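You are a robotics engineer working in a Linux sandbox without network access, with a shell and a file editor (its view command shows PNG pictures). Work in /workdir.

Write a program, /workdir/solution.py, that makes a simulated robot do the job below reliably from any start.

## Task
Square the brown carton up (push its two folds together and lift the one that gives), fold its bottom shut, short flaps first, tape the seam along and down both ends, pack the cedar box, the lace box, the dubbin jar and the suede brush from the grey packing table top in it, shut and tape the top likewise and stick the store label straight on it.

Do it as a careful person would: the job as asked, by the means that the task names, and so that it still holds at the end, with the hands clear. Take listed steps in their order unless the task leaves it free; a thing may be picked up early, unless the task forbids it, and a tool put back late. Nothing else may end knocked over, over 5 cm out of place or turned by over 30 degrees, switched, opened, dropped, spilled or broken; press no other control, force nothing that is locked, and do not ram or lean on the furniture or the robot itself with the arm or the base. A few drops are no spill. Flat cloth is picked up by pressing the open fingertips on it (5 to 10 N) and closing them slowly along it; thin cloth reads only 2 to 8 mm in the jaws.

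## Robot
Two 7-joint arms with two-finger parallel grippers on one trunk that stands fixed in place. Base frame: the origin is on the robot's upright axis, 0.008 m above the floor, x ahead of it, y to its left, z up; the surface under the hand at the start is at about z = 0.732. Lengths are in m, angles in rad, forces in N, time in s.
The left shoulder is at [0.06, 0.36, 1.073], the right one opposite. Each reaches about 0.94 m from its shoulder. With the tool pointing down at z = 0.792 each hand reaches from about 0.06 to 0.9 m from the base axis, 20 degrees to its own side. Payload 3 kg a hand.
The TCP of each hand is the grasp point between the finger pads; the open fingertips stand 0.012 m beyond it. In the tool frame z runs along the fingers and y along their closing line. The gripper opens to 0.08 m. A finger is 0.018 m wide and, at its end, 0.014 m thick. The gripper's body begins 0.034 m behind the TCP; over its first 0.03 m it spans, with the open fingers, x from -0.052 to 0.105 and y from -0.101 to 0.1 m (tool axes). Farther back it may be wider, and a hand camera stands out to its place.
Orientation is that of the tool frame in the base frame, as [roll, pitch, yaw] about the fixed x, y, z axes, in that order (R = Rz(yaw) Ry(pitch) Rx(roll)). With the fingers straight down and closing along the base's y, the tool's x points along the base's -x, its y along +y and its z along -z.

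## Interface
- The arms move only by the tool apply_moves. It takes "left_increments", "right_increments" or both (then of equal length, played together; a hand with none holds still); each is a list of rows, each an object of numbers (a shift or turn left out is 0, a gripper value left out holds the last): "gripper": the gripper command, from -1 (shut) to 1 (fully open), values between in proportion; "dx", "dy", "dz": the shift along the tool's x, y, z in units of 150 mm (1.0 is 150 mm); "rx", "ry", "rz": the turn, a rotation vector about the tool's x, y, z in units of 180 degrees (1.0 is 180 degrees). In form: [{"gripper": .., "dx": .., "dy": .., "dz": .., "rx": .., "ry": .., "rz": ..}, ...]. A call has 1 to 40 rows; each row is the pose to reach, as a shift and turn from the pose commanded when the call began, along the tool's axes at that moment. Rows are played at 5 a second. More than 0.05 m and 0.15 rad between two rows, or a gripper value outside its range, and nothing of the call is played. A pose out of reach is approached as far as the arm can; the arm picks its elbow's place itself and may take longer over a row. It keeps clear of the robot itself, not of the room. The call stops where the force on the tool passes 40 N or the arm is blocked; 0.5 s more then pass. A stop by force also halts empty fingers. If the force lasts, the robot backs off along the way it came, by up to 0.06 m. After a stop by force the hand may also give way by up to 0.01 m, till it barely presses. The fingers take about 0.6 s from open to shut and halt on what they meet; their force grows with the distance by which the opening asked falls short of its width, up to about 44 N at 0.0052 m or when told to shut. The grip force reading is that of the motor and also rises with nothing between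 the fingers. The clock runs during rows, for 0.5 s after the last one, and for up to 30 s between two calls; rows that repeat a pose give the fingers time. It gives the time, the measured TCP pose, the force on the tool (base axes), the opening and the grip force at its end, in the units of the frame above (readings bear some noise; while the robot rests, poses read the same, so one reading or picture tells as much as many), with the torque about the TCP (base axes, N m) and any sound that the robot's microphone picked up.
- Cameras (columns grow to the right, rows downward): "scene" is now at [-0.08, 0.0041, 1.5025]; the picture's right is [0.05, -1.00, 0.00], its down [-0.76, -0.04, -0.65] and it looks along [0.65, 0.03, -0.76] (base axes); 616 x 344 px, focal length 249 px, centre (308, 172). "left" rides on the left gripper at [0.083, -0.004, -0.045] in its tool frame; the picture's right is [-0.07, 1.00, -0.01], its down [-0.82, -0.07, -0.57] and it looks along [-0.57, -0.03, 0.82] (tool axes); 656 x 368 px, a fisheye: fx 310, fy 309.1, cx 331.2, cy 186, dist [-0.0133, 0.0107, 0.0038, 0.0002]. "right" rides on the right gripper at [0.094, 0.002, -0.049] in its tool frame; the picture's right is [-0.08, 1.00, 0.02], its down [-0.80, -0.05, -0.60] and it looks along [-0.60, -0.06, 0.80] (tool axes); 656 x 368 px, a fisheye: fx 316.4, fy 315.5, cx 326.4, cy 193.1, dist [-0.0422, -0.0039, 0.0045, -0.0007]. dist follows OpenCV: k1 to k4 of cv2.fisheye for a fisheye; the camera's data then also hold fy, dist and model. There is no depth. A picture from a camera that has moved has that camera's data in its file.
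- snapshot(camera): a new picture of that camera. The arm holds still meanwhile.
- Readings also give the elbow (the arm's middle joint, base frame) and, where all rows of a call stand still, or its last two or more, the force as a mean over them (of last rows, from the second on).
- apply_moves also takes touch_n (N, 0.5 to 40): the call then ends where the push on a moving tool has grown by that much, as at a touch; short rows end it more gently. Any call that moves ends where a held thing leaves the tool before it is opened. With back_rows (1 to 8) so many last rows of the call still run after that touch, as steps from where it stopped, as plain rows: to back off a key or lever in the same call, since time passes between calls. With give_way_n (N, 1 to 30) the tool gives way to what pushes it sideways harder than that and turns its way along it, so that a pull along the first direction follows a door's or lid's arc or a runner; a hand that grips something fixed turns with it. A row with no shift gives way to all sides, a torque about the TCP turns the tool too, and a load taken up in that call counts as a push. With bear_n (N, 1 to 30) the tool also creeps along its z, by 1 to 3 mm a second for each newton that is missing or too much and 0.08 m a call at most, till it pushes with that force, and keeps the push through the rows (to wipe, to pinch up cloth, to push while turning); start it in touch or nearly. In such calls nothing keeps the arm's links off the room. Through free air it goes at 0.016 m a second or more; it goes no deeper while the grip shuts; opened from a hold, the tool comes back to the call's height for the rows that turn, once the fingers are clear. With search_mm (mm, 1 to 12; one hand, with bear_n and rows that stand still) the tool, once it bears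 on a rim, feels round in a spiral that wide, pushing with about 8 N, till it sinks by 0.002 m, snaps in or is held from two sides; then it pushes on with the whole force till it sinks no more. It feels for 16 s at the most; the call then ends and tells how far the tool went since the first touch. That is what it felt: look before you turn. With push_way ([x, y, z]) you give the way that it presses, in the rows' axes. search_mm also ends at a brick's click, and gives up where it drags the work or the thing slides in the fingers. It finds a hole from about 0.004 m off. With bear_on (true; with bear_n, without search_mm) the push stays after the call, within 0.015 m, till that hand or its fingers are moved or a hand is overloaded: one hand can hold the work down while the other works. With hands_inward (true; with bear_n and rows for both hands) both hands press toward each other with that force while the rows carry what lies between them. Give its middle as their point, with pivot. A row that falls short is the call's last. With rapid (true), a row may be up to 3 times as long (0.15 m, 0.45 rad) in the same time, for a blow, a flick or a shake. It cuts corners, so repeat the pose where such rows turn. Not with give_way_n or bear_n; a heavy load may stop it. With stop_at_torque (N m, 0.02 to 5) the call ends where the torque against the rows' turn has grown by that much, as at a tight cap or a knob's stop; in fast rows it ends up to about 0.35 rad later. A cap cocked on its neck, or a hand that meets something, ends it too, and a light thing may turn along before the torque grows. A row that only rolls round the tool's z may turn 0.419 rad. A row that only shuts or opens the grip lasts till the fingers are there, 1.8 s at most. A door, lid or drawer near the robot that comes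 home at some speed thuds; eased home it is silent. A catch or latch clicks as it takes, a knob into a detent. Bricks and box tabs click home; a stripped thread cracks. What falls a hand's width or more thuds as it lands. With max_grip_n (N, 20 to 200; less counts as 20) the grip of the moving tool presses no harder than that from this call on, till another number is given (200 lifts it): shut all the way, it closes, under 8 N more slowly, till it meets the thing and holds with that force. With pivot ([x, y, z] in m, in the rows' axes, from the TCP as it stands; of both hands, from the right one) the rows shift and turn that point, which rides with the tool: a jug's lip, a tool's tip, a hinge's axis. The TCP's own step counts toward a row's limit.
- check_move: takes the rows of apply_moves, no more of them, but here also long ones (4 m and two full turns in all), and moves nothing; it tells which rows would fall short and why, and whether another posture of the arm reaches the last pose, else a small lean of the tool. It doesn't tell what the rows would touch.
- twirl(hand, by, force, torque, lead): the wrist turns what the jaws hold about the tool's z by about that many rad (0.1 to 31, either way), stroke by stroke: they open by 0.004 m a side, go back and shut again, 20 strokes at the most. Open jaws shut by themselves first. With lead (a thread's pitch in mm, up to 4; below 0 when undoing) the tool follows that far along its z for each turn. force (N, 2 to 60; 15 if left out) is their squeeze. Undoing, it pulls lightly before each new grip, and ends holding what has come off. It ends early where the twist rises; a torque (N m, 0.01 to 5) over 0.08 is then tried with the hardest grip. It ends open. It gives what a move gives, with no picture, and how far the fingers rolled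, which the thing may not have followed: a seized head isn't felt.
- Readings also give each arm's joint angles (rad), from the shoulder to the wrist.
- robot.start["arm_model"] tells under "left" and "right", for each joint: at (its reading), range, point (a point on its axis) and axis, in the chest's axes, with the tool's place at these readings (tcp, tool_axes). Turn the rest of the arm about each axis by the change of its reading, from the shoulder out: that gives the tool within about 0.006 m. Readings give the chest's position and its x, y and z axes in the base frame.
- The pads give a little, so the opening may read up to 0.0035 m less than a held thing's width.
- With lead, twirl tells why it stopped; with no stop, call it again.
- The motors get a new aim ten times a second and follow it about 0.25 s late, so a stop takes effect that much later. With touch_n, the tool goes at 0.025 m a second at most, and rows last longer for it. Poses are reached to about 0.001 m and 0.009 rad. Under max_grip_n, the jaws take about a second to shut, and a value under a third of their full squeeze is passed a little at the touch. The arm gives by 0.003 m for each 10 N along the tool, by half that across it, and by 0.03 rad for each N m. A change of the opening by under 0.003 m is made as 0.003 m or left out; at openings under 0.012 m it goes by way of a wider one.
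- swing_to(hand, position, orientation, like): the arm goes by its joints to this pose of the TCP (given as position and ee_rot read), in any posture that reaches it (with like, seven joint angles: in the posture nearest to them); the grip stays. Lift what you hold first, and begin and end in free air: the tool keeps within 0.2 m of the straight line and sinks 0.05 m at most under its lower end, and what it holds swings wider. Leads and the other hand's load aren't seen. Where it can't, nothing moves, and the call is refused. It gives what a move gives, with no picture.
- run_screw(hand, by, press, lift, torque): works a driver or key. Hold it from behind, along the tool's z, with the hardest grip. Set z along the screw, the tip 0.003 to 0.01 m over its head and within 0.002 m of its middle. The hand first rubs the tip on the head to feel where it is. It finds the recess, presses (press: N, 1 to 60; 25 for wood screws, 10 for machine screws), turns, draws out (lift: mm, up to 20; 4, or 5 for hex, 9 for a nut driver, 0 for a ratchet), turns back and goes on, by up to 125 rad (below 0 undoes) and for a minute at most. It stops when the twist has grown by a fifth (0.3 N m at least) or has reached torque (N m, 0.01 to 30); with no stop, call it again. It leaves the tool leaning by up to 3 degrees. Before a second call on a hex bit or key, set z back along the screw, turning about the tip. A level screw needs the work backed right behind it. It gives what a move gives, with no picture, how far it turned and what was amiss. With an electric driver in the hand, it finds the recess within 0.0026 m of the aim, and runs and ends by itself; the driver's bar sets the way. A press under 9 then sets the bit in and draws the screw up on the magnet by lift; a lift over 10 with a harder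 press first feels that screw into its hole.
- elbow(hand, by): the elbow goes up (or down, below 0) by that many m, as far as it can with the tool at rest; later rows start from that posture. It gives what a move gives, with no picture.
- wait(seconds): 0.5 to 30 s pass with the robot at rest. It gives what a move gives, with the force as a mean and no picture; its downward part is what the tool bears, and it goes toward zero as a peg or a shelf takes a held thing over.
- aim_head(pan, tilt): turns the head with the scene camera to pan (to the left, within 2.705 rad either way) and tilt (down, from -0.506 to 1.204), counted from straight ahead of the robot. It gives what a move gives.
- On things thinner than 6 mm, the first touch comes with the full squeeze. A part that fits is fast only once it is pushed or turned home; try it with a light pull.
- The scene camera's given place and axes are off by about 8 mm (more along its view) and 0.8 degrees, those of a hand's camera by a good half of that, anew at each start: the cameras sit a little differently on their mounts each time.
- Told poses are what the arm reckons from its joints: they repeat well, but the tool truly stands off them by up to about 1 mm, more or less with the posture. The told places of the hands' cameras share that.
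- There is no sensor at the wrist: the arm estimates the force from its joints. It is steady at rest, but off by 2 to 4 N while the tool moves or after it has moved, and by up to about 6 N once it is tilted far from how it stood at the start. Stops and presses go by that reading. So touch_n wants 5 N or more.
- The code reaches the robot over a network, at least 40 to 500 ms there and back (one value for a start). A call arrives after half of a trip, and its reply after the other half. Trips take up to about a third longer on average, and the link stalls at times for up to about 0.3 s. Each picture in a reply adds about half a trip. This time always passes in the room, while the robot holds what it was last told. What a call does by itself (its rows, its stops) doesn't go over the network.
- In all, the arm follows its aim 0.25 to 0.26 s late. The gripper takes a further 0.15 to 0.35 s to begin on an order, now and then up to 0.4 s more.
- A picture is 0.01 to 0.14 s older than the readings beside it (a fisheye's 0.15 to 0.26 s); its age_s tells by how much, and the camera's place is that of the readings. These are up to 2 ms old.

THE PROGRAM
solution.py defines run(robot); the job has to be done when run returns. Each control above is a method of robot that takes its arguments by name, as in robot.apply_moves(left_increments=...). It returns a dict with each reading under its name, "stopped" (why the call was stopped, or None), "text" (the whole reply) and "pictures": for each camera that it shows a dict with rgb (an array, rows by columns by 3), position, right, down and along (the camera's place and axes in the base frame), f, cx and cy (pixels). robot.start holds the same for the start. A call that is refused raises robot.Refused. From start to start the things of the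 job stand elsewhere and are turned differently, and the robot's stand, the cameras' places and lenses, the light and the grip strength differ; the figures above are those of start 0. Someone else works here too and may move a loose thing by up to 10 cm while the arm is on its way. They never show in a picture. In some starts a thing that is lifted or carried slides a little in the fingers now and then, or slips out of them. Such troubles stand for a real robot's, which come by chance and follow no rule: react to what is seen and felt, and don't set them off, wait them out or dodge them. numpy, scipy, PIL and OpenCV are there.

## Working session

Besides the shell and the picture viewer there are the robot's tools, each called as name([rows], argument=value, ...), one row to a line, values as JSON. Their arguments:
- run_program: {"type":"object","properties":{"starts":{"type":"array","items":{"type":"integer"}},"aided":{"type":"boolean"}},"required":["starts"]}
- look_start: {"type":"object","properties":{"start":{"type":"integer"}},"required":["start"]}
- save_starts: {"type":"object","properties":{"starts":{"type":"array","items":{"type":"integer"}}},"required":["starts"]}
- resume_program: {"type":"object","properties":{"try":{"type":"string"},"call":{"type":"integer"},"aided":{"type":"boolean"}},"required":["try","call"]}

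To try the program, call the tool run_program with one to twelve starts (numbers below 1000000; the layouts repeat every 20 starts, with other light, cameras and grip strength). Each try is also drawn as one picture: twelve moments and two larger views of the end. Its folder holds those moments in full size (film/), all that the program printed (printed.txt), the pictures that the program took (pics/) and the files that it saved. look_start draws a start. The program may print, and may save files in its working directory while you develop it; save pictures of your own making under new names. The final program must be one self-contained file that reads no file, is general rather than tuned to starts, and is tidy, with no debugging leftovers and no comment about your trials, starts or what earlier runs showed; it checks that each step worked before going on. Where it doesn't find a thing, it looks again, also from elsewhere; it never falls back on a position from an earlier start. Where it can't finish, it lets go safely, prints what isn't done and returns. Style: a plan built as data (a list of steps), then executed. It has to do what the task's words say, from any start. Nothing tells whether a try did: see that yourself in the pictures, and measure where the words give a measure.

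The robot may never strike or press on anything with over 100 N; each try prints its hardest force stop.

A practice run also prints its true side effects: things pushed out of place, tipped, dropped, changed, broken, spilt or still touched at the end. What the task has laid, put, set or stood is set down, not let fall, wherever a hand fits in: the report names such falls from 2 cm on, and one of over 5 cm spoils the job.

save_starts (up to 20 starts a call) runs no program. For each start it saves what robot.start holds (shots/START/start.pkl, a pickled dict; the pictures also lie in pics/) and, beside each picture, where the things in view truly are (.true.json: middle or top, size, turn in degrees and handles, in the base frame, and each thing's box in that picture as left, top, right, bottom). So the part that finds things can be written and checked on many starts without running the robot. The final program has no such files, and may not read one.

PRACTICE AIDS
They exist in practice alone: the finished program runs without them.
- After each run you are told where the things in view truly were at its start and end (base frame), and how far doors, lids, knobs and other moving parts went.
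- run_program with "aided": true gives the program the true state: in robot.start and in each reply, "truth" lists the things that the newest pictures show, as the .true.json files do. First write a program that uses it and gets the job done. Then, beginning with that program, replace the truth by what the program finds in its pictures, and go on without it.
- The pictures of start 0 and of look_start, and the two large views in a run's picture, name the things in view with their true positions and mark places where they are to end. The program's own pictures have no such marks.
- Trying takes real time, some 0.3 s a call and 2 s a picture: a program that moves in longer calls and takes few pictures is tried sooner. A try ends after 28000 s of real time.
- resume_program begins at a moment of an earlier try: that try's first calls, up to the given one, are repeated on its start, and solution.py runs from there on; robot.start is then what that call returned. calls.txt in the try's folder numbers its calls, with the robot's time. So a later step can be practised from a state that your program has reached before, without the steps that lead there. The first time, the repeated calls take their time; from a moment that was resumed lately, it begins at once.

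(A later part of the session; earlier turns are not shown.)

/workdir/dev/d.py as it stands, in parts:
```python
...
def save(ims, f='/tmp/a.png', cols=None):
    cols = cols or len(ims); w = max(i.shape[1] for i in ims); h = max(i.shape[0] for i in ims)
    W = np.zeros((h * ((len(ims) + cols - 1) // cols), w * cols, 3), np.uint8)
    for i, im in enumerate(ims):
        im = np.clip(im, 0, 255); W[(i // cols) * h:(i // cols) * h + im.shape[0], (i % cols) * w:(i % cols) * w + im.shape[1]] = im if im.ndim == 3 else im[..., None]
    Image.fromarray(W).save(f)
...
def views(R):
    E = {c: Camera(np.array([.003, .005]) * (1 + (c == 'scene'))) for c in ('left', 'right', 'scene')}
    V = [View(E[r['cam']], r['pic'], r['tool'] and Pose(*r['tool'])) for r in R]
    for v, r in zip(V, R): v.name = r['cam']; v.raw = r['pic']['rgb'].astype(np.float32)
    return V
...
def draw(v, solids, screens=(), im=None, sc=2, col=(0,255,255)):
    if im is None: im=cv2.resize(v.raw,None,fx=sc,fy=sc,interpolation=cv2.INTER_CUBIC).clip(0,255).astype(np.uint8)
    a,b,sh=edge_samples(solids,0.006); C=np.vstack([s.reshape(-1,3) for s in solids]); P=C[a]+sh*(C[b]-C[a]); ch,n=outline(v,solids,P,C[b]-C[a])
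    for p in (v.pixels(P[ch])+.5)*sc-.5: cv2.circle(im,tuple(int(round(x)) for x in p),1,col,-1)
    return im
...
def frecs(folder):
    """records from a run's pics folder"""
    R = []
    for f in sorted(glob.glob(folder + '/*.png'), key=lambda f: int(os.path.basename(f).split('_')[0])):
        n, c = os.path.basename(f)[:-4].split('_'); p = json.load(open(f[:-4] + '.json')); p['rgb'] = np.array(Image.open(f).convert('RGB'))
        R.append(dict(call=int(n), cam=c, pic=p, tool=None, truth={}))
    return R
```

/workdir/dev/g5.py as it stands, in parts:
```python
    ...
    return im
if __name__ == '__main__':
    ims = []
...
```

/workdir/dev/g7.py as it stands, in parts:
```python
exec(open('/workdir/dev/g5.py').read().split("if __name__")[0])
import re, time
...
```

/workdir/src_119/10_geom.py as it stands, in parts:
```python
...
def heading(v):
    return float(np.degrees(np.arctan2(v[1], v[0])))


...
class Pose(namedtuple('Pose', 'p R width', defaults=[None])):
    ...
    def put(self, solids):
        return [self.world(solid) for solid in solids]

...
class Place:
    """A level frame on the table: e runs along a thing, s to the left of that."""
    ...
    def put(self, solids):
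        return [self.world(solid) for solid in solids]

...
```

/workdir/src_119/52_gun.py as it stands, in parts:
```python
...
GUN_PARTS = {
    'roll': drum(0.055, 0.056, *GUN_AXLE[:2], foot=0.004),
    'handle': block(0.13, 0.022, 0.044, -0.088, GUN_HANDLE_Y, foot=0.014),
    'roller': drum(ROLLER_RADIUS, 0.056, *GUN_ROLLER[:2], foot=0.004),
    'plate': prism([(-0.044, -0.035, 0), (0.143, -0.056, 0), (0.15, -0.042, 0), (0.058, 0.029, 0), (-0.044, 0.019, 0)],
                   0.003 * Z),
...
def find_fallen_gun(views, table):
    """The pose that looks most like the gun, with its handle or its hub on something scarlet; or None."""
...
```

```bash
cd /workdir
cat dev/fs.py; sed -n '/^def frecs/,$p' dev/d.py; ls runs/119_start164/pics | grep png | tr '\n' ' ' | cut -c1-2500; echo; sed -n 225,262p runs/119_start164/calls.txt | cut -c1-200
```

```text
"""fs.py folder cols cams slice|calls : pictures of a final-build run"""
exec(open('/workdir/dev/d.py').read())
a=sys.argv[1:]; R=[r for r in frecs(a[0]) if r['cam'][0] in a[2]]; R=eval(f'R[{a[3]}]') if ':' in a[3] else [r for r in R if r['call'] in eval(f'[{a[3]}]')]
x0,x1,y0,y1=map(int,a[4:8]) if len(a)>4 else (0,999,0,999); print([r['call'] for r in R])
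save([r['pic']['rgb'][y0:y1,x0:x1] for r in R],cols=int(a[1]))
def frecs(folder):
    """records from a run's pics folder"""
    R = []
    for f in sorted(glob.glob(folder + '/*.png'), key=lambda f: int(os.path.basename(f).split('_')[0])):
        n, c = os.path.basename(f)[:-4].split('_'); p = json.load(open(f[:-4] + '.json')); p['rgb'] = np.array(Image.open(f).convert('RGB'))
        R.append(dict(call=int(n), cam=c, pic=p, tool=None, truth={}))
    return R
000_left.png 000_right.png 000_scene.png 002_left.png 003_right.png 004_scene.png 006_left.png 007_right.png 010_left.png 011_right.png 025_left.png 027_left.png 039_left.png 042_left.png 043_right.png 044_scene.png 053_left.png 055_right.png 056_scene.png 058_left.png 059_right.png 060_scene.png 076_left.png 077_right.png 078_scene.png 081_left.png 082_right.png 083_scene.png 096_left.png 097_right.png 098_scene.png 101_left.png 102_right.png 103_scene.png 109_left.png 110_right.png 111_scene.png 113_left.png 114_right.png 115_scene.png 125_left.png 126_right.png 128_scene.png 131_left.png 132_right.png 133_scene.png 147_left.png 148_right.png 149_scene.png 151_left.png 152_right.png 153_scene.png 160_right.png 163_right.png 218_left.png 219_right.png 220_scene.png 222_left.png 223_right.png 225_left.png 226_right.png 227_scene.png 243_left.png 244_right.png 245_scene.png 247_left.png 248_right.png 249_scene.png 254_left.png 255_right.png 256_scene.png 259_left.png 261_left.png 267_right.png 268_scene.png 278_left.png 289_left.png 291_left.png 293_left.png 294_scene.png 296_left.png 297_scene.png 299_left.png 300_scene.png 302_left.png 303_scene.png 305_left.png 306_scene.png 308_left.png 309_scene.png 318_left.png 320_left.png 322_left.png 323_scene.png 325_left.png 326_scene.png 328_left.png 329_scene.png 331_left.png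 332_scene.png 334_left.png 335_scene.png 337_left.png 338_scene.png 347_left.png 349_left.png 351_left.png 352_scene.png 354_left.png 355_scene.png 357_left.png 358_scene.png 360_left.png 361_scene.png 363_left.png 364_scene.png 366_left.png 367_scene.png 376_left.png 378_left.png 380_left.png 381_scene.png 383_left.png 384_scene.png 386_left.png 387_scene.png 389_left.png 390_scene.png 392_left.png 393_scene.png 395_left.png 396_scene.png 405_left.png 407_left.png 409_left.png 410_scene.png 412_left.png 413_scene.png 415_left.png 416_scene.png 418_left.png 419_scene.png 421_left.png 422_scene.png 424_left.png 425_scene.png 

225 514.1 s apply_moves
226 514.6 s snapshot
227 516.7 s apply_moves
228 519.1 s apply_moves
229 522.7 s apply_moves
230 525.3 s apply_moves
231 529.1 s apply_moves
232 529.5 s snapshot
233 530.2 s snapshot
234 534.2 s apply_moves
235 536.8 s apply_moves
236 540.6 s apply_moves
237 542.7 s apply_moves
238 545.6 s apply_moves
239 547.2 s apply_moves
240 549.5 s apply_moves
241 550.9 s apply_moves
242 552.9 s apply_moves
243 553.4 s snapshot
244 555.4 s apply_moves
245 557.2 s apply_moves
246 558.5 s apply_moves
247 562.6 s apply_moves
248 564.5 s swing_to
249 568.0 s apply_moves
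250 569.4 s swing_to
251 570.6 s apply_moves
252 577.0 s apply_moves
253 577.5 s snapshot
254 579.5 s apply_moves
255 580.0 s snapshot
256 585.4 s apply_moves
257 585.8 s snapshot
258 586.5 s snapshot
259 589.4 s apply_moves
260 590.0 s snapshot
261 590.7 s snapshot
262 593.5 s apply_moves
```

```bash
cd /workdir && python3 dev/fs.py runs/119_start164/pics 2 lr 259,261,267,278; cp /tmp/a.png /tmp/b.png; ls runs/119_start165/pics | grep png | tr '\n' ' ' | cut -c1100-1700
```

```text
[259, 261, 267, 278]
09_left.png 316_left.png 317_right.png 318_scene.png 320_left.png 321_right.png 322_scene.png 324_left.png 325_right.png 326_scene.png 329_left.png 330_right.png 331_scene.png 333_left.png 334_right.png 335_scene.png 338_left.png 339_right.png 340_scene.png 342_left.png 352_left.png 354_left.png 357_left.png 358_scene.png 360_left.png 361_scene.png 363_left.png 364_scene.png 366_left.png 367_scene.png 369_left.png 370_scene.png 379_left.png 381_left.png 383_left.png 384_scene.png 386_left.png 387_scene.png 389_left.png 390_scene.png 392_left.png 393_scene.png 395_left.png 396_scene.png 405_left
```

View /tmp/b.png

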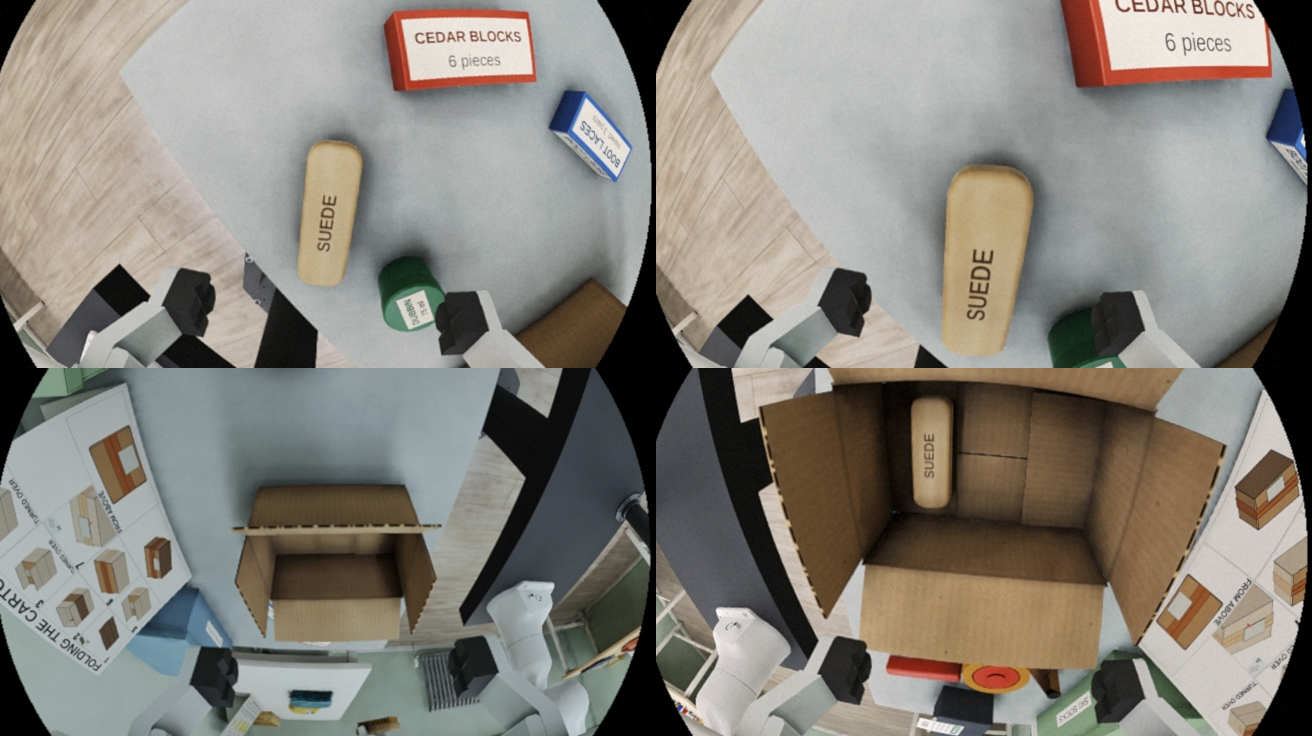

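```bash
cd /workdir && ls runs/119_start165/pics | grep png | tr '\n' ' ' | cut -c850-1120; sed -n '/^TINTS/,/^}/p' src/40_camera.py; sed -n '/^CONTRASTS/,/}/p' src/40_camera.py; sed -n '/def contrast/,/^$/p' src/40_camera.py; grep -h PACKED runs/11[0-4]*/log.txt | awk '{print $2, int($4*100)}' | sort -k1,1 -k2,2n | awk '{a[$1]=a[$1]" "$2} END{for(k in a) print k, a[k]}'
```

```text
png 265_left.png 266_right.png 267_scene.png 269_left.png 270_right.png 272_left.png 273_right.png 274_scene.png 290_left.png 291_right.png 292_scene.png 295_left.png 296_right.png 297_scene.png 302_left.png 303_right.png 304_scene.png 307_left.png 309_left.png 316_left.
TINTS = {
    'edge': lambda u, w, light: ramp(sum(ndimage.gaussian_gradient_magnitude(x, 2) for x in (u, w, np.log(light))),
                                     0.008, 0.04),
    'paper': lambda u, w, light: ramp(np.hypot(u, w), 0.26, 0.16) * ramp(light, 0.35, 0.5),
    'tan': lambda u, w, light: ramp(w, 0.09, 0.22) * ramp(u, -0.06, 0.02) * ramp(u - w, 0.4, 0.2),
    'wood': lambda u, w, light: ramp(w, 0.06, 0.14) * ramp(u, -0.06, 0) * ramp(u - w, 0.3, 0.1) * ramp(light, 0.5, 0.8),
    'orange': lambda u, w, light: ramp(u + w, 0.75, 0.95) * ramp(w, 0.2, 0.35),
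    'red': lambda u, w, light: ramp(u - w, 0.06, 0.3) * ramp(u, 0.05, 0.15),
    'scarlet': lambda u, w, light: ramp(u - w, 0.4, 0.7) * ramp(u, 0.4, 0.6),
    'blue': lambda u, w, light: ramp(-u - w, 0.08, 0.3) * ramp(w, 0.05, 0),
    'green': lambda u, w, light: ramp(w - u, 0.1, 0.35) * ramp(u, 0.02, -0.04) * ramp(w, 0, 0.08),
    'dark': lambda u, w, light: ramp(light, 0.85, 0.5) * ramp(np.hypot(u, w), 0.6, 0.35),
}
CONTRASTS = {'tan': (0.4, 0.6, -1), 'red': (1, -1.5, 0.5), 'scarlet': (0.5, -1, 0.5), 'blue': (-0.7, -0.3, 1),
             'green': (-1, 1.5, -0.5), 'white': (0.15, 0.15, 0.15), 'paper': (-0.1, 0, 0.4)}
    def contrast(self, name):
        return np.maximum(self.rgb @ np.float32(CONTRASTS[name]), -0.02)

suede  93 96 97 103 103 106 114 117 121 136 149 153 153 154 171 174 195
lace  190 197 203 215 221 235 253 270 277 279 282 285 328 330 357 398 481
dubbin  208 211 230 231 241 244 250 266 267 273 312 318 342 342 400 403 417
cedar  241 245 265 286 291 294 294 303 305 311 313 313 324 326 328 346 387
```

View /workdir/runs/119_start165/film.png

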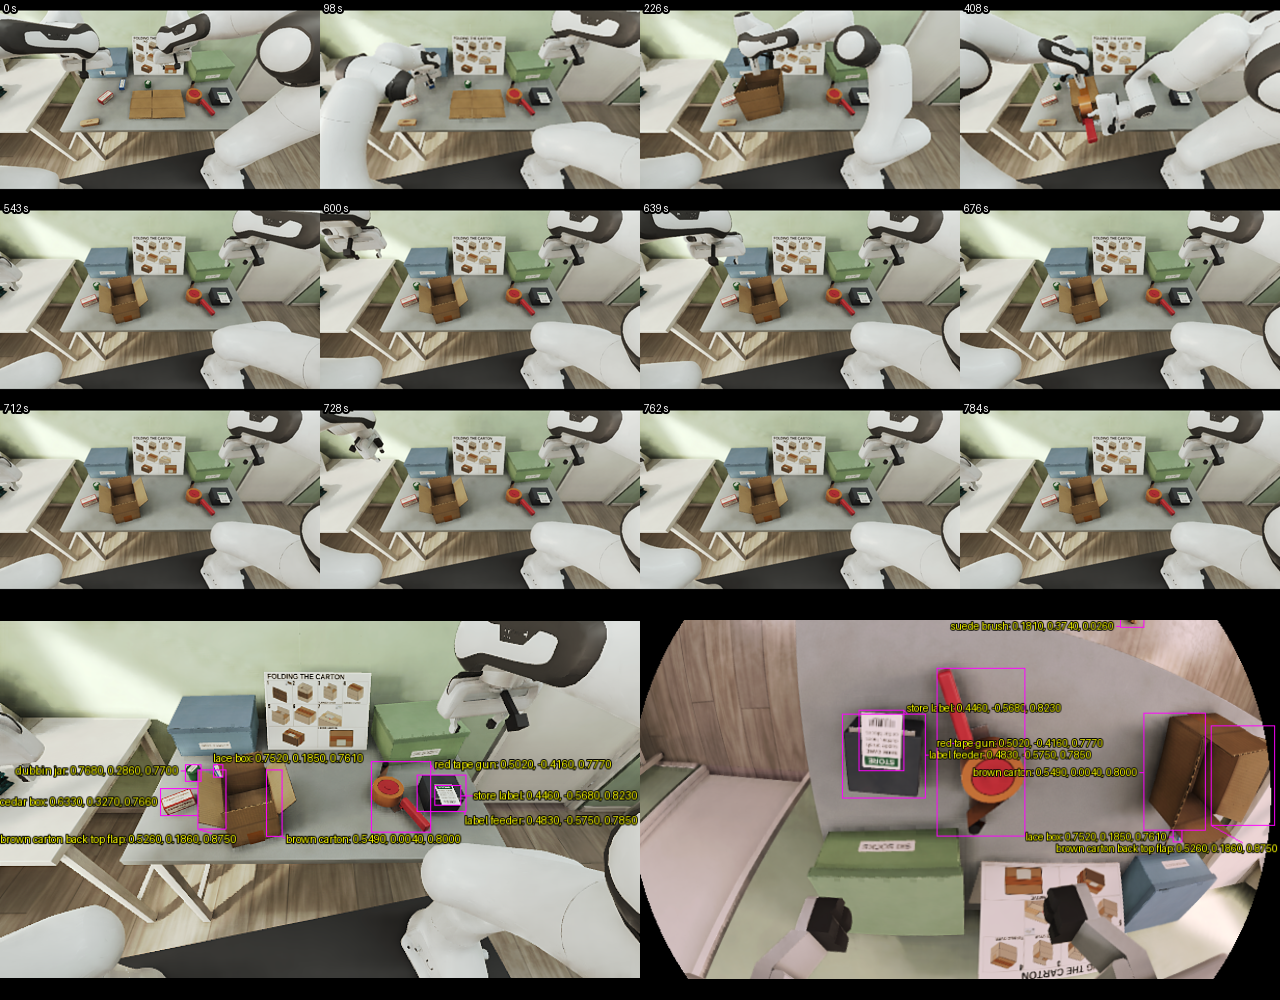

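```bash
cd /workdir && python3 dev/fs.py runs/119_start165/pics 2 l 307,309; awk '$2>505 && $2<560' runs/119_start165/calls.txt | tr '\n' ';'; sed -n '/^def gripping/,/^def dragging/p' src/30_poses.py; sed -n '/^def possible_grips/,/^def dragging_hold/p' src/50_layout.py
```

```text
[307, 309]
258 505.7 s apply_moves;259 505.9 s snapshot;260 506.2 s snapshot;261 506.5 s snapshot;262 509.1 s apply_moves;263 515.6 s apply_moves;264 517.1 s apply_moves;265 518.8 s apply_moves;266 519.0 s snapshot;267 519.3 s snapshot;268 519.6 s snapshot;269 523.4 s apply_moves;270 526.3 s apply_moves;271 526.5 s snapshot;272 528.1 s apply_moves;273 528.3 s snapshot;274 529.9 s apply_moves;275 532.0 s apply_moves;276 534.5 s apply_moves;277 536.5 s apply_moves;278 538.0 s apply_moves;279 541.9 s apply_moves;280 542.1 s snapshot;281 542.4 s snapshot;282 542.7 s snapshot;283 545.2 s apply_moves;284 545.4 s snapshot;285 545.7 s snapshot;286 546.0 s snapshot;287 550.0 s apply_moves;288 550.3 s snapshot;289 550.6 s snapshot;290 550.9 s snapshot;291 552.3 s swing_to;292 556.0 s apply_moves;293 556.2 s snapshot;294 556.5 s snapshot;295 556.8 s snapshot;def gripping(name, place, turn, lean=None):
    """The left hand round one of the goods, with its camera turned by that angle from the thing's length."""
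    (_, width, height), (off_middle, depth, packing_lean), _ = GOODS[name]
    along = place.shifted(turn=turn)
    return Pose(along(off_middle, 0, height - depth), leaning(along.e, packing_lean if lean is None else lean, along.e),
                width + 0.024)


def dragging(top, R):
def possible_grips(name, place, solids, margin):
    """The turns and leans with which the hand can take a thing, leaving that margin."""
    return [(turn, lean) for lean in (8, 0, 20, -15, 32, -30) for turn in grip_turns(name)
            if ease('left', gripping(name, place, turn, lean), solids) > margin]


def choose_parking(things, name, solids, room, work, margin):
    """The nearest spot out of the way from which a thing can be packed, and a grip to get it there."""
    table, place, shape = things['table'], things[name], wireframe(KINDS[name].solids)
    later, grips = round_open_carton(things, name, work), possible_grips(name, place, solids, margin)[:8]
    spots = [table.shifted(e, s, turn=turn) for e in np.arange(0.05, 0.5, 0.02) for s in np.arange(-0.1, 0.56, 0.02)
             for turn in range(0, 360, 30)]
    low = cKDTree(room[room[:, 2] < table.origin[2] + GOODS[name].size[2] + 0.007, :2])
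    spots.sort(key=lambda spot: (work.local(spot.origin)[1] < 0,
                                 spot.distance(place) + abs(wrap(spot.yaw - place.yaw)) / 2000))
    for spot in spots if grips else ():
        points = spot.world(shape)
        if (on_table(table, points).min() > 0.015 + margin and low.query(points[:, :2])[0].min() > 0.025
                and clearance(points, solids) > 0.012 + 2 * margin and easiest_grip(name, spot, later)[1] > 0.016):
            for grip in grips:
                if ease('left', gripping(name, spot, *grip), solids) > margin:
                    return spot, grip
    return None


def dragging_hold(hand, top, solids):
```

View /tmp/a.png

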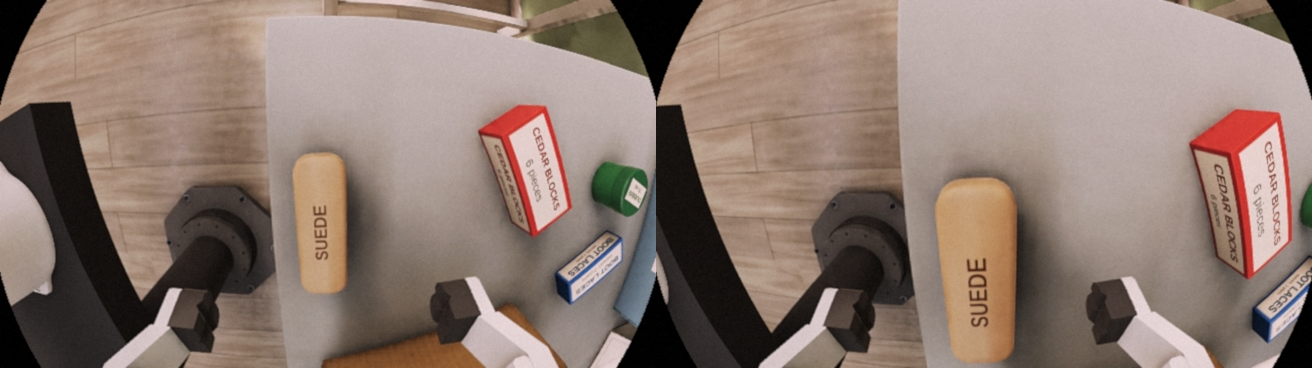

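```bash
cd /workdir && python3 - <<'EOF'
exec(open('/workdir/dev/d.py').read())
R=[r for r in frecs('runs/119_start168/pics') if r['cam']=='scene']
R=R[10:]
print([r['call'] for r in R])
ims=[]
for r in R[:40]:
    im=np.ascontiguousarray(r['pic']['rgb'][60:220,270:480]); cv2.putText(im,str(r['call']),(2,14),0,0.5,(255,255,0),1); ims.append(im)
save(ims[:36],cols=6)
EOF
```

```text
[110, 122, 126, 142, 146, 214, 218, 221, 241, 245, 248, 258, 265, 283, 288, 295, 307, 331, 355, 379, 393, 400, 405, 420, 426, 455, 459, 462, 481, 485, 488, 497, 559, 567]
```

View /tmp/a.png

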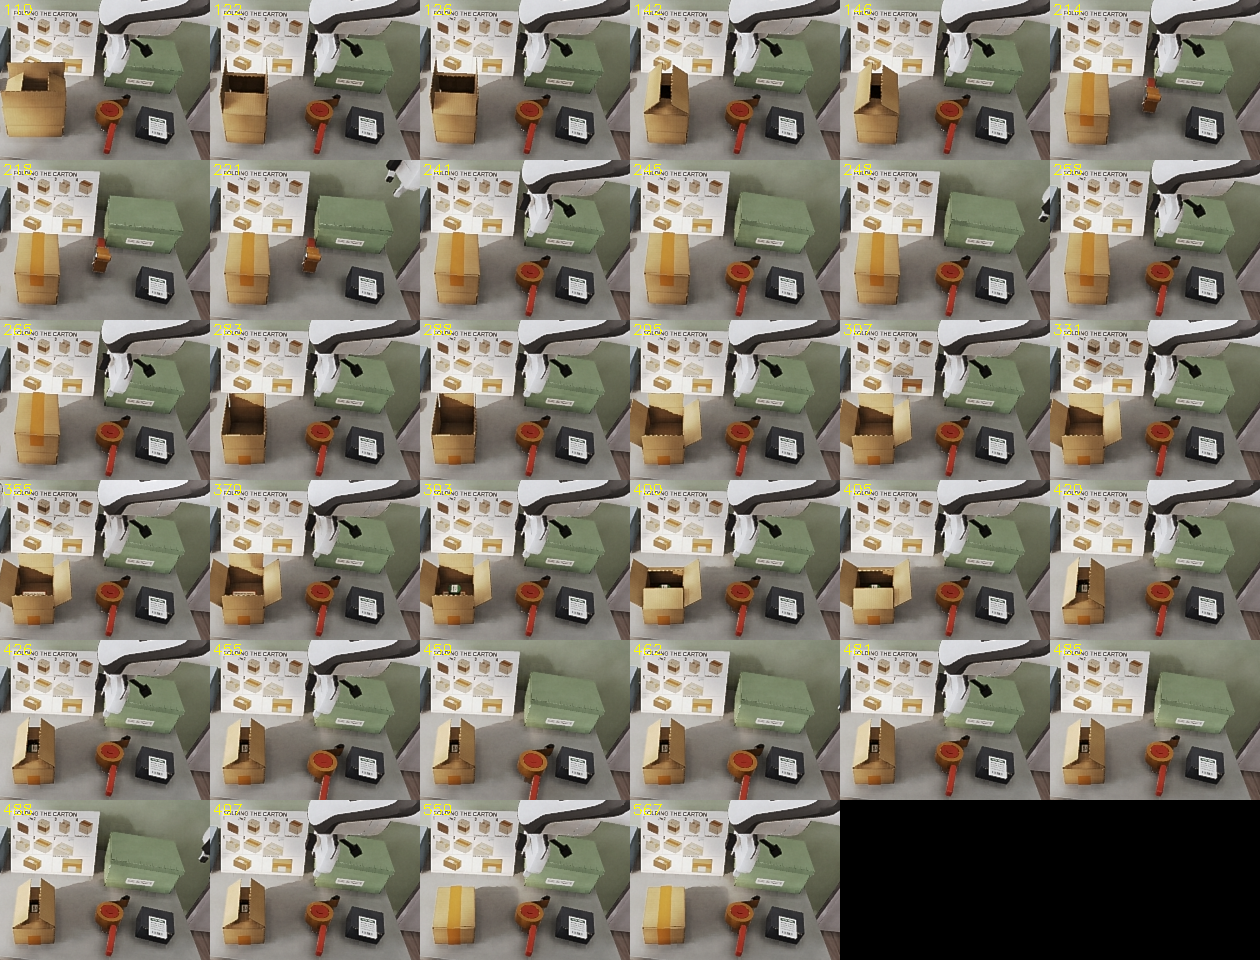

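```bash
cd /workdir && python3 - <<'EOF'
exec(open('/workdir/dev/d.py').read())
R=[r for r in frecs('runs/119_start168/pics') if r['cam']=='right' and 215<r['call']<252]
print([(r['call'],np.round(r['pic']['position'],2)) for r in R])
save([R[i]['pic']['rgb'] for i in (0,2,4,6)],cols=2)
EOF
awk '$1>185 && $1<235 {printf "%s %s %s; ", $1,$2,substr($4,1,4)}' runs/119_start168/calls.txt; grep -n "store box" -A3 src/45_shapes.py | head -20; sed -n '/^def store_box/,/^$/p' src/45_shapes.py
```

```text
[(217, array([ 0.29, -0.47,  1.2 ])), (220, array([ 0.7 , -0.45,  1.16])), (223, array([ 0.54, -0.13,  1.17])), (240, array([ 0.55, -0.22,  1.1 ])), (244, array([ 0.29, -0.48,  1.2 ])), (247, array([ 0.57, -0.51,  1.1 ])), (251, array([ 0.4 , -0.2 ,  1.11]))]
186 342.9 appl; 187 343.0 snap; 188 343.2 snap; 189 343.4 snap; 190 358.1 appl; 191 358.2 snap; 192 358.4 snap; 193 361.9 appl; 194 362.0 snap; 195 380.1 appl; 196 381.6 swin; 197 386.3 appl; 198 389.0 appl; 199 391.8 appl; 200 393.8 appl; 201 402.4 appl; 202 407.9 appl; 203 410.3 appl; 204 411.9 appl; 205 414.1 appl; 206 416.0 appl; 207 419.8 appl; 208 419.9 snap; 209 420.1 snap; 210 420.3 snap; 211 424.2 appl; 212 424.4 snap; 213 424.5 snap; 214 424.7 snap; 215 440.1 appl; 216 440.2 snap; 217 440.4 snap; 218 441.9 swin; 219 445.4 appl; 220 445.5 snap; 221 463.6 appl; 222 464.5 swin; 223 468.1 appl; 224 468.2 snap; 225 468.4 snap; 226 468.6 snap; 227 471.9 appl; 228 472.1 snap; 229 472.2 snap; 230 475.2 appl; 231 475.3 snap; 232 475.5 snap; 233 475.7 snap; 234 479.1 appl; 93:    'blue store box': store_box_kind('blue'),
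94:    'green store box': store_box_kind('green'),
95-    'leaflet': Kind(
96-        [leaflet_marks(0.05, 1, 0.125, 0.1, 0.075, -0.065, -0.1, -0.135),
97-         leaflet_marks(0.05, -1, 0.18, 0.02, -0.02, -0.18),
def store_box_kind(tint):
    return Kind([(tint, 1, patch(0.21, 0.28, 0.138)), (tint, -1, patch(0.15, 0.37, 0.138, count=(5, 2))),
                 (tint, 1, patch(0, 0.28, 0.012, e=-0.115, count=(1, 8))),
                 (tint, -1, patch(0, 0.28, 0, e=-0.135, count=(1, 8))),
                 ('edge', 1, border(0.24, 0.31, 0.138, count=(6, 9))),
                 ('edge', -1, border(0.19, 0.26, 0.138, count=(6, 9)))],
                0.01, 40, 0.35, [block(0.24, 0.31, 0.14)])
```

View /tmp/a.png

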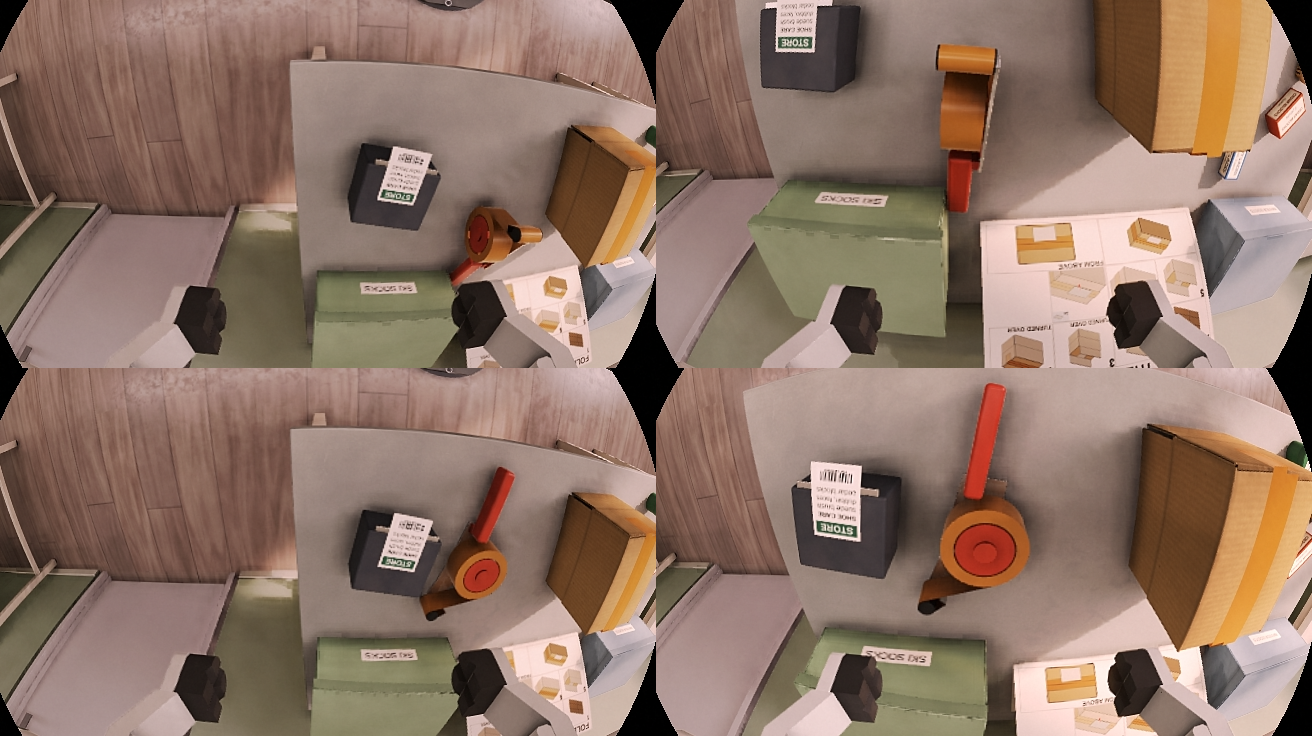

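```bash
cd /workdir && python3 - <<'EOF'
exec(open('/workdir/dev/d.py').read())
R=[r for r in frecs('runs/119_start166/pics') if r['cam']=='right' and 425<r['call']]
print([r['call'] for r in R])
ims=[]
for r in R[:24]:
    im=cv2.resize(r['pic']['rgb'],None,fx=0.5,fy=0.5,interpolation=cv2.INTER_AREA); cv2.putText(im,str(r['call']),(2,14),0,0.5,(255,255,0),1); ims.append(im)
save(ims,cols=4)
EOF
```

```text
[430, 434, 442, 444, 465, 469, 473, 476, 480, 497, 501, 505, 508, 512, 529, 533, 537, 541, 551, 555, 559, 563, 573, 577, 581, 585]
```

View /tmp/a.png

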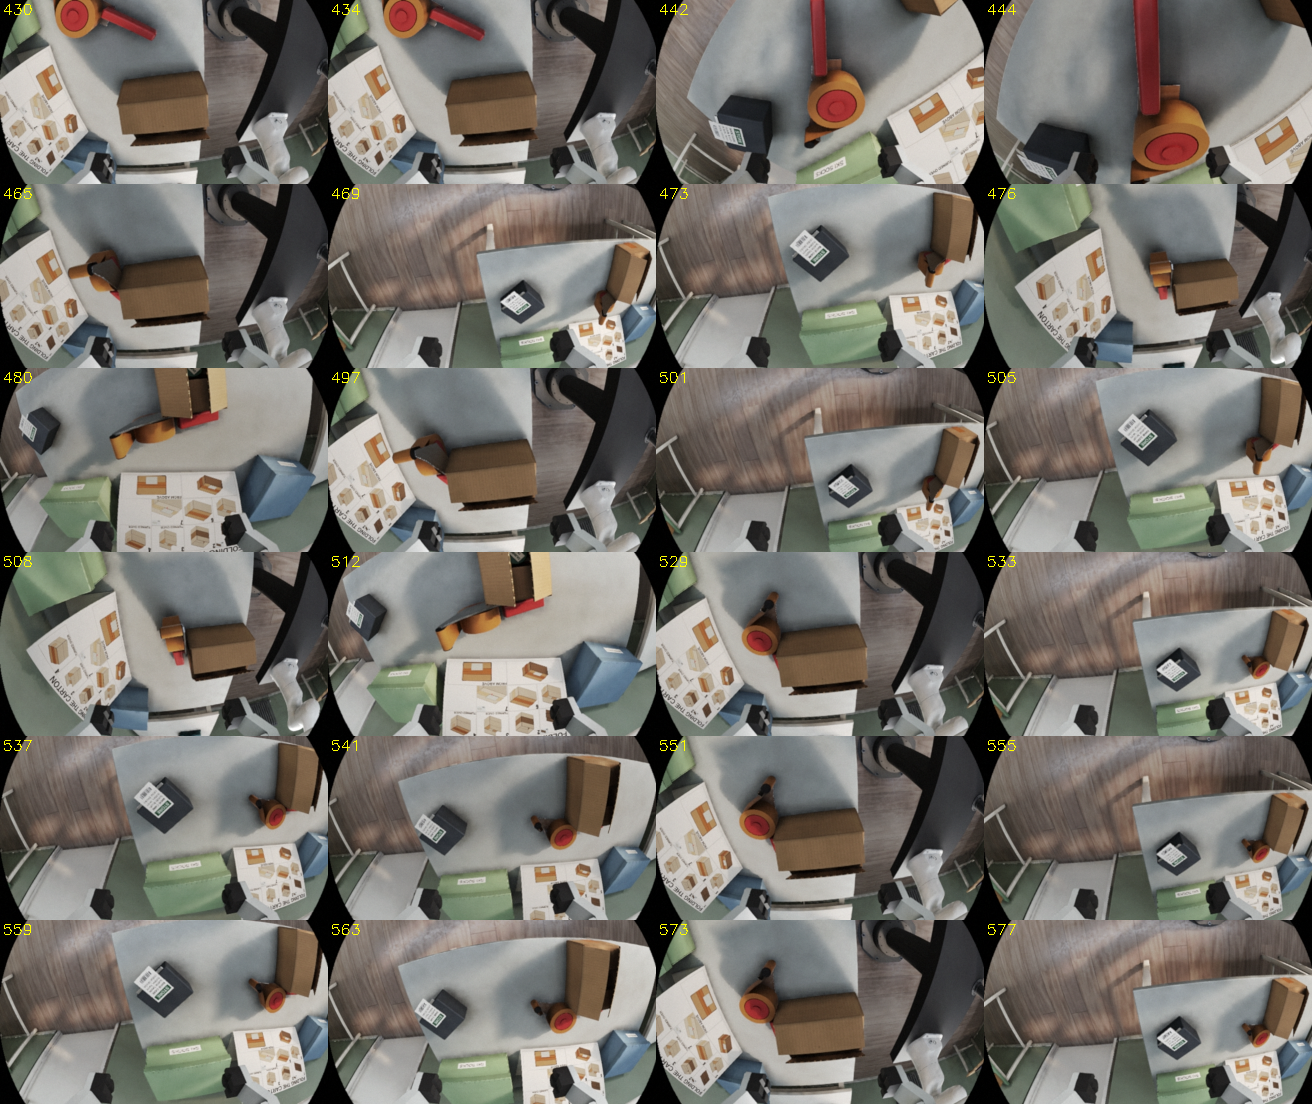

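```bash
cd /workdir && sed -n '/^def first_hit/,/^$/p' src/10_geom.py; sed -n '/^class View/,/^def sample/p' src/40_camera.py | head -64; cat > /tmp/t.py <<'EOF'
exec(open('/workdir/dev/g5.py').read().split("if __name__")[0])
import time
R={r['call']:r for r in frecs('/workdir/runs/119_start166/pics')}
table=Place((0.4,-0.05,0.736),14)
def V(*c): return views([R[k] for k in c])
ims=[]
for calls,show in (((472,473,476,480),3),((504,505,508,512),3),((532,533,534),1),((540,541,542),0)):
    v=V(*calls); t=time.time(); g=find_fallen_gun(v,table); print(calls,time.time()-t,g and (g.p,heading(g.R[:,0]),g.R[2]))
    ims.append(draw(v[show],g.put(list(GUN_PARTS.values())),sc=1) if g else v[show].raw)
save(ims,cols=2)
EOF
python3 /tmp/t.py
```

```text
def first_hit(solids, eye, points):
    """How far along the way from the eye to each point the solids are met (1: at the point, inf: never)."""
    first = np.full(points.shape[:-1], np.inf)
    for normals, offsets in map(planes_of, solids):
        along = (points - eye) @ normals.T + 1e-12
        cut = -(normals @ eye + offsets) / along
        enters, leaves = np.where(along < 0, cut, 0).max(-1), np.where(along > 0, cut, np.inf).min(-1)
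        first = np.where(enters < leaves, np.minimum(first, enters), first)
    return first

class View:
    """One picture, with the pose of the hand that carried the camera."""

    def __init__(self, camera, picture, tool=None):
        self.camera, self.tool, self.layers = camera, tool, {}
        self.told_position = np.array(picture['position'], float)
        self.told_axes = np.array([picture['right'], picture['down'], picture['along']], float)
        self.focal = np.array([picture['f'], picture.get('fy', picture['f'])], float)
        self.centre = np.array([picture['cx'], picture['cy']], float)
        self.fisheye = np.r_[1, picture['dist']][::-1] if picture.get('model') == 'fisheye' else None
        self.rgb = cv2.GaussianBlur(np.asarray(picture['rgb'], np.float32), (0, 0), 0.6) + 1
        hues, light = self.rgb / self.rgb.mean(2, keepdims=True), self.rgb.mean(2)
        if camera.hue is None:
            pixels = self.pixels(patch(0.3, 1.0, TABLE_HEIGHT, e=0.6, count=(15, 40)))
            column, row = pixels[self.shows(pixels)].astype(int).T
            camera.hue = table_hue(np.vstack([np.ones(3), hues[row, column]]))
        grey = (np.abs(hues - camera.hue).max(2) < 0.04) & (light > 50)
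        self.rgb /= camera.hue * np.median(np.append(light[grey], 150))

    @property
    def position(self):
        return self.told_position + self.camera.error[:3] @ self.told_axes

    @property
    def axes(self):
        return cv2.Rodrigues(self.camera.error[3:])[0] @ self.told_axes

    def pixels(self, points):
        q = (np.asarray(points, float) - self.position) @ self.axes.T
        if self.fisheye is None:
            return q[..., :2] / np.maximum(q[..., 2:], 0.01) * self.focal + self.centre
        off_axis = np.arctan2(np.hypot(q[..., 0], q[..., 1]), q[..., 2])[..., None]
        radius = off_axis * np.polyval(self.fisheye, np.minimum(off_axis, 1.2) ** 2)
        return unit(q[..., :2]) * radius * self.focal + self.centre

    def shows(self, pixels, margin=1):
        inside = ((pixels > margin) & (pixels < np.array(self.rgb.shape[1::-1]) - 1 - margin)).all(-1)
        if self.fisheye is None:
            return inside
        return inside & (np.linalg.norm(pixels - self.centre, axis=-1) < 0.46 * self.rgb.shape[1] - margin)

    def tint(self, name):
        if name not in self.layers:
            r, g, b = cv2.split(self.rgb)
            light = (r + g + b) / 3 + 0.02
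            self.layers[name] = TINTS[name]((r - g) / light, (g - b) / light, light)
        return self.layers[name]

    def contrast(self, name):
        return np.maximum(self.rgb @ np.float32(CONTRASTS[name]), -0.02)


def sample(image, pixels):
LIKE 0.118
(472, 473, 476, 480) 16.776838302612305 (array([0.7348, 0.086 , 0.7983]), -76.50866012101794, array([ 0.1085,  0.9323, -0.3451]))
LIKE 0.131
(504, 505, 508, 512) 15.86266803741455 (array([0.6784, 0.0713, 0.7853]), -81.4125980107277, array([ 0.3714, -0.9172,  0.1441]))
LIKE -0.006
(532, 533, 534) 11.706754922866821 None
LIKE -0.009
(540, 541, 542) 11.718700170516968 None
```

View /tmp/a.png

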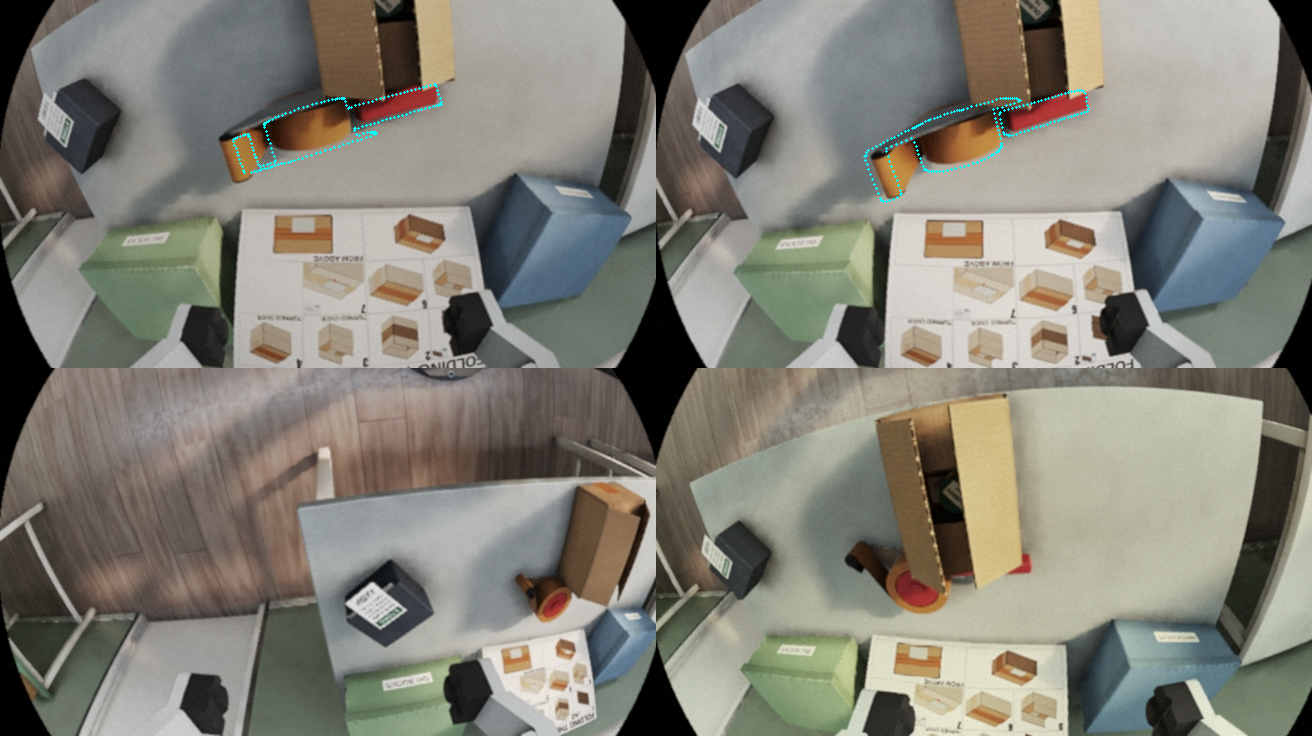

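```bash
cd /workdir && sed -n '/^class Carton/,/^def fit_carton/p' src/45_shapes.py | head -52; sed -n '/^def round_open_carton/,/^def possible_grips/p' src/50_layout.py; sed -n '/^def planes_of/,/^$/p' src/10_geom.py; ls dev/g*.py; head -c 1500 dev/g6.py
```

```text
class Carton(namedtuple('Carton', 'place stance angle flaps', defaults=[90, OPEN])):
    """The carton: 'lying' on a long wall, 'on flaps' with its bottom up, 'on end' or 'upright', and its upper flaps."""

    @property
    def rim(self):
        return self.place.shifted(z=RIM_UPRIGHT if self.stance == 'upright' else RIM_ON_FLAPS)

    @property
    def face(self):
        return self.rim.shifted(z=BOARD)

    @property
    def solids(self):
        panels = np.array(carton_panels(self.angle, SHUT if self.stance == 'upright' else OPEN, self.flaps))
        if self.stance == 'lying':
            return self.place.put(panels[..., [0, 2, 1]] + (BOARD + SHORT / 2 * sin(self.angle)) * Z)
        if self.stance == 'on end':
            return self.place.put(panels[..., [2, 1, 0]] + [(FLAP - BOARD) / 2, 0, LONG / 2 + BOARD])
        return self.rim.put(panels - WALL / 2 * Z)


def box_kind(tint, length, width, height):
    return Kind([(tint, 1, border(length - 0.005, width - 0.005, height)),
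                 (tint, -0.5, patch(length - 0.03, width - 0.03, height)),
                 (tint, -1, border(length + 0.05, width + 0.05, height))],
                0.005, 180, 0.33, [block(length, width, height)], tint)


def store_box_kind(tint):
    return Kind([(tint, 1, patch(0.21, 0.28, 0.138)), (tint, -1, patch(0.15, 0.37, 0.138, count=(5, 2))),
                 (tint, 1, patch(0, 0.28, 0.012, e=-0.115, count=(1, 8))),
                 (tint, -1, patch(0, 0.28, 0, e=-0.135, count=(1, 8))),
                 ('edge', 1, border(0.24, 0.31, 0.138, count=(6, 9))),
                 ('edge', -1, border(0.19, 0.26, 0.138, count=(6, 9)))],
                0.01, 40, 0.35, [block(0.24, 0.31, 0.14)])


def table_brim(inset):
    return np.vstack([patch(0, TABLE_WIDTH - 0.06, 0, e=inset, count=(1, 30)),
                      patch(0.32, TABLE_WIDTH - 2 * inset, 0, e=0.19, count=(12, 2))])


def leaflet_marks(up, weight, *lefts):
    return 'tan', weight, lattice(up * cos(63), lefts, up * sin(63))[0]


# How a thing is found and what room it takes: its marks, the grain and the turns of the search for them, the least
# score that counts, its solids, and the tint and the solids (if others) whose outline tells its place exactly.
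Kind = namedtuple('Kind', 'marks cell sweep least solids tint outline', defaults=[None, None])
KINDS = {
    'table': Kind(
        [('edge', 1, table_brim(0)), ('edge', -1, table_brim(0.025)),
def round_open_carton(things, name, work):
    """What stands on the table when a thing's turn to be packed has come."""
    later = list(GOODS)[list(GOODS).index(name) + 1:]
    return solids_of(things, [*FIXTURES, *later]) + work.put([block(LONG + 0.03, SHORT + 0.15, RIM_UPRIGHT + FLAP)])


def can_stay(things, name, room, work):
    return (not in_the_way(things, name, room)
            and easiest_grip(name, things[name], round_open_carton(things, name, work))[1] > 0.007)


def possible_grips(name, place, solids, margin):
def planes_of(solid):
    return hull(tuple(solid.flat))

dev/g1.py
dev/g2.py
dev/g5.py
dev/g6.py
dev/g7.py
exec(open('/workdir/dev/g5.py').read().split("if __name__")[0])
import re, time, multiprocessing as mp
LK = []
def log(*a): LK.append(a[1])
def one(run):
    R = recs(run); b = bench_of(run); out = []; lines = open(f'/workdir/runs/{run}/log.txt').read().splitlines()
    for i, l in enumerate(lines):
        if l.startswith('FALLEN') and lines[i-2].startswith('  #') and ' L187' in lines[i-2] + lines[i-3]:
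            c = max(int(re.match(r'  #(\d+)', x).group(1)) for x in lines[i-3:i] if ' L1875' in x) + 1
            r = [x for x in R if x['call'] <= c and x['cam'] != 'scene'][-4:]; T = alltruth(r).get('red tape gun')
            if not T: continue
            res = []
            for V in (vs(run, r[:2]), vs(run, r)):
                t = time.time(); g = find_fallen_gun(V, b.things['table'])
                res.append(g and (round(1000 * np.linalg.norm(g.world([0, 0, 0.029]) - T['centre'])), round(np.degrees(np.arccos(g.R[2, 2])) - T.get('tilt', 0)), float(LK[-1])))
            out.append((run[-3:], c, T.get('tilt', 0), *res, round(time.time() - t, 1)))
    return out
with mp.Pool(2) as p: O = sum(p.map(one, [os.path.basename(d) for d in sorted(glob.glob('/workdir/runs/116_*'))], 1), [])
print(len(O), 'wide bad', sum(not o[3] or o[3][0] > 80 for o in O), 'time', np.mean([o[-1] for o in O]), 'median', np.median([o[4][0] for o in O if o[4]]))
for o in O:
    if not o[4] or o[4][0] > 14 or abs(o[4][1]) > 12: print(o)
```

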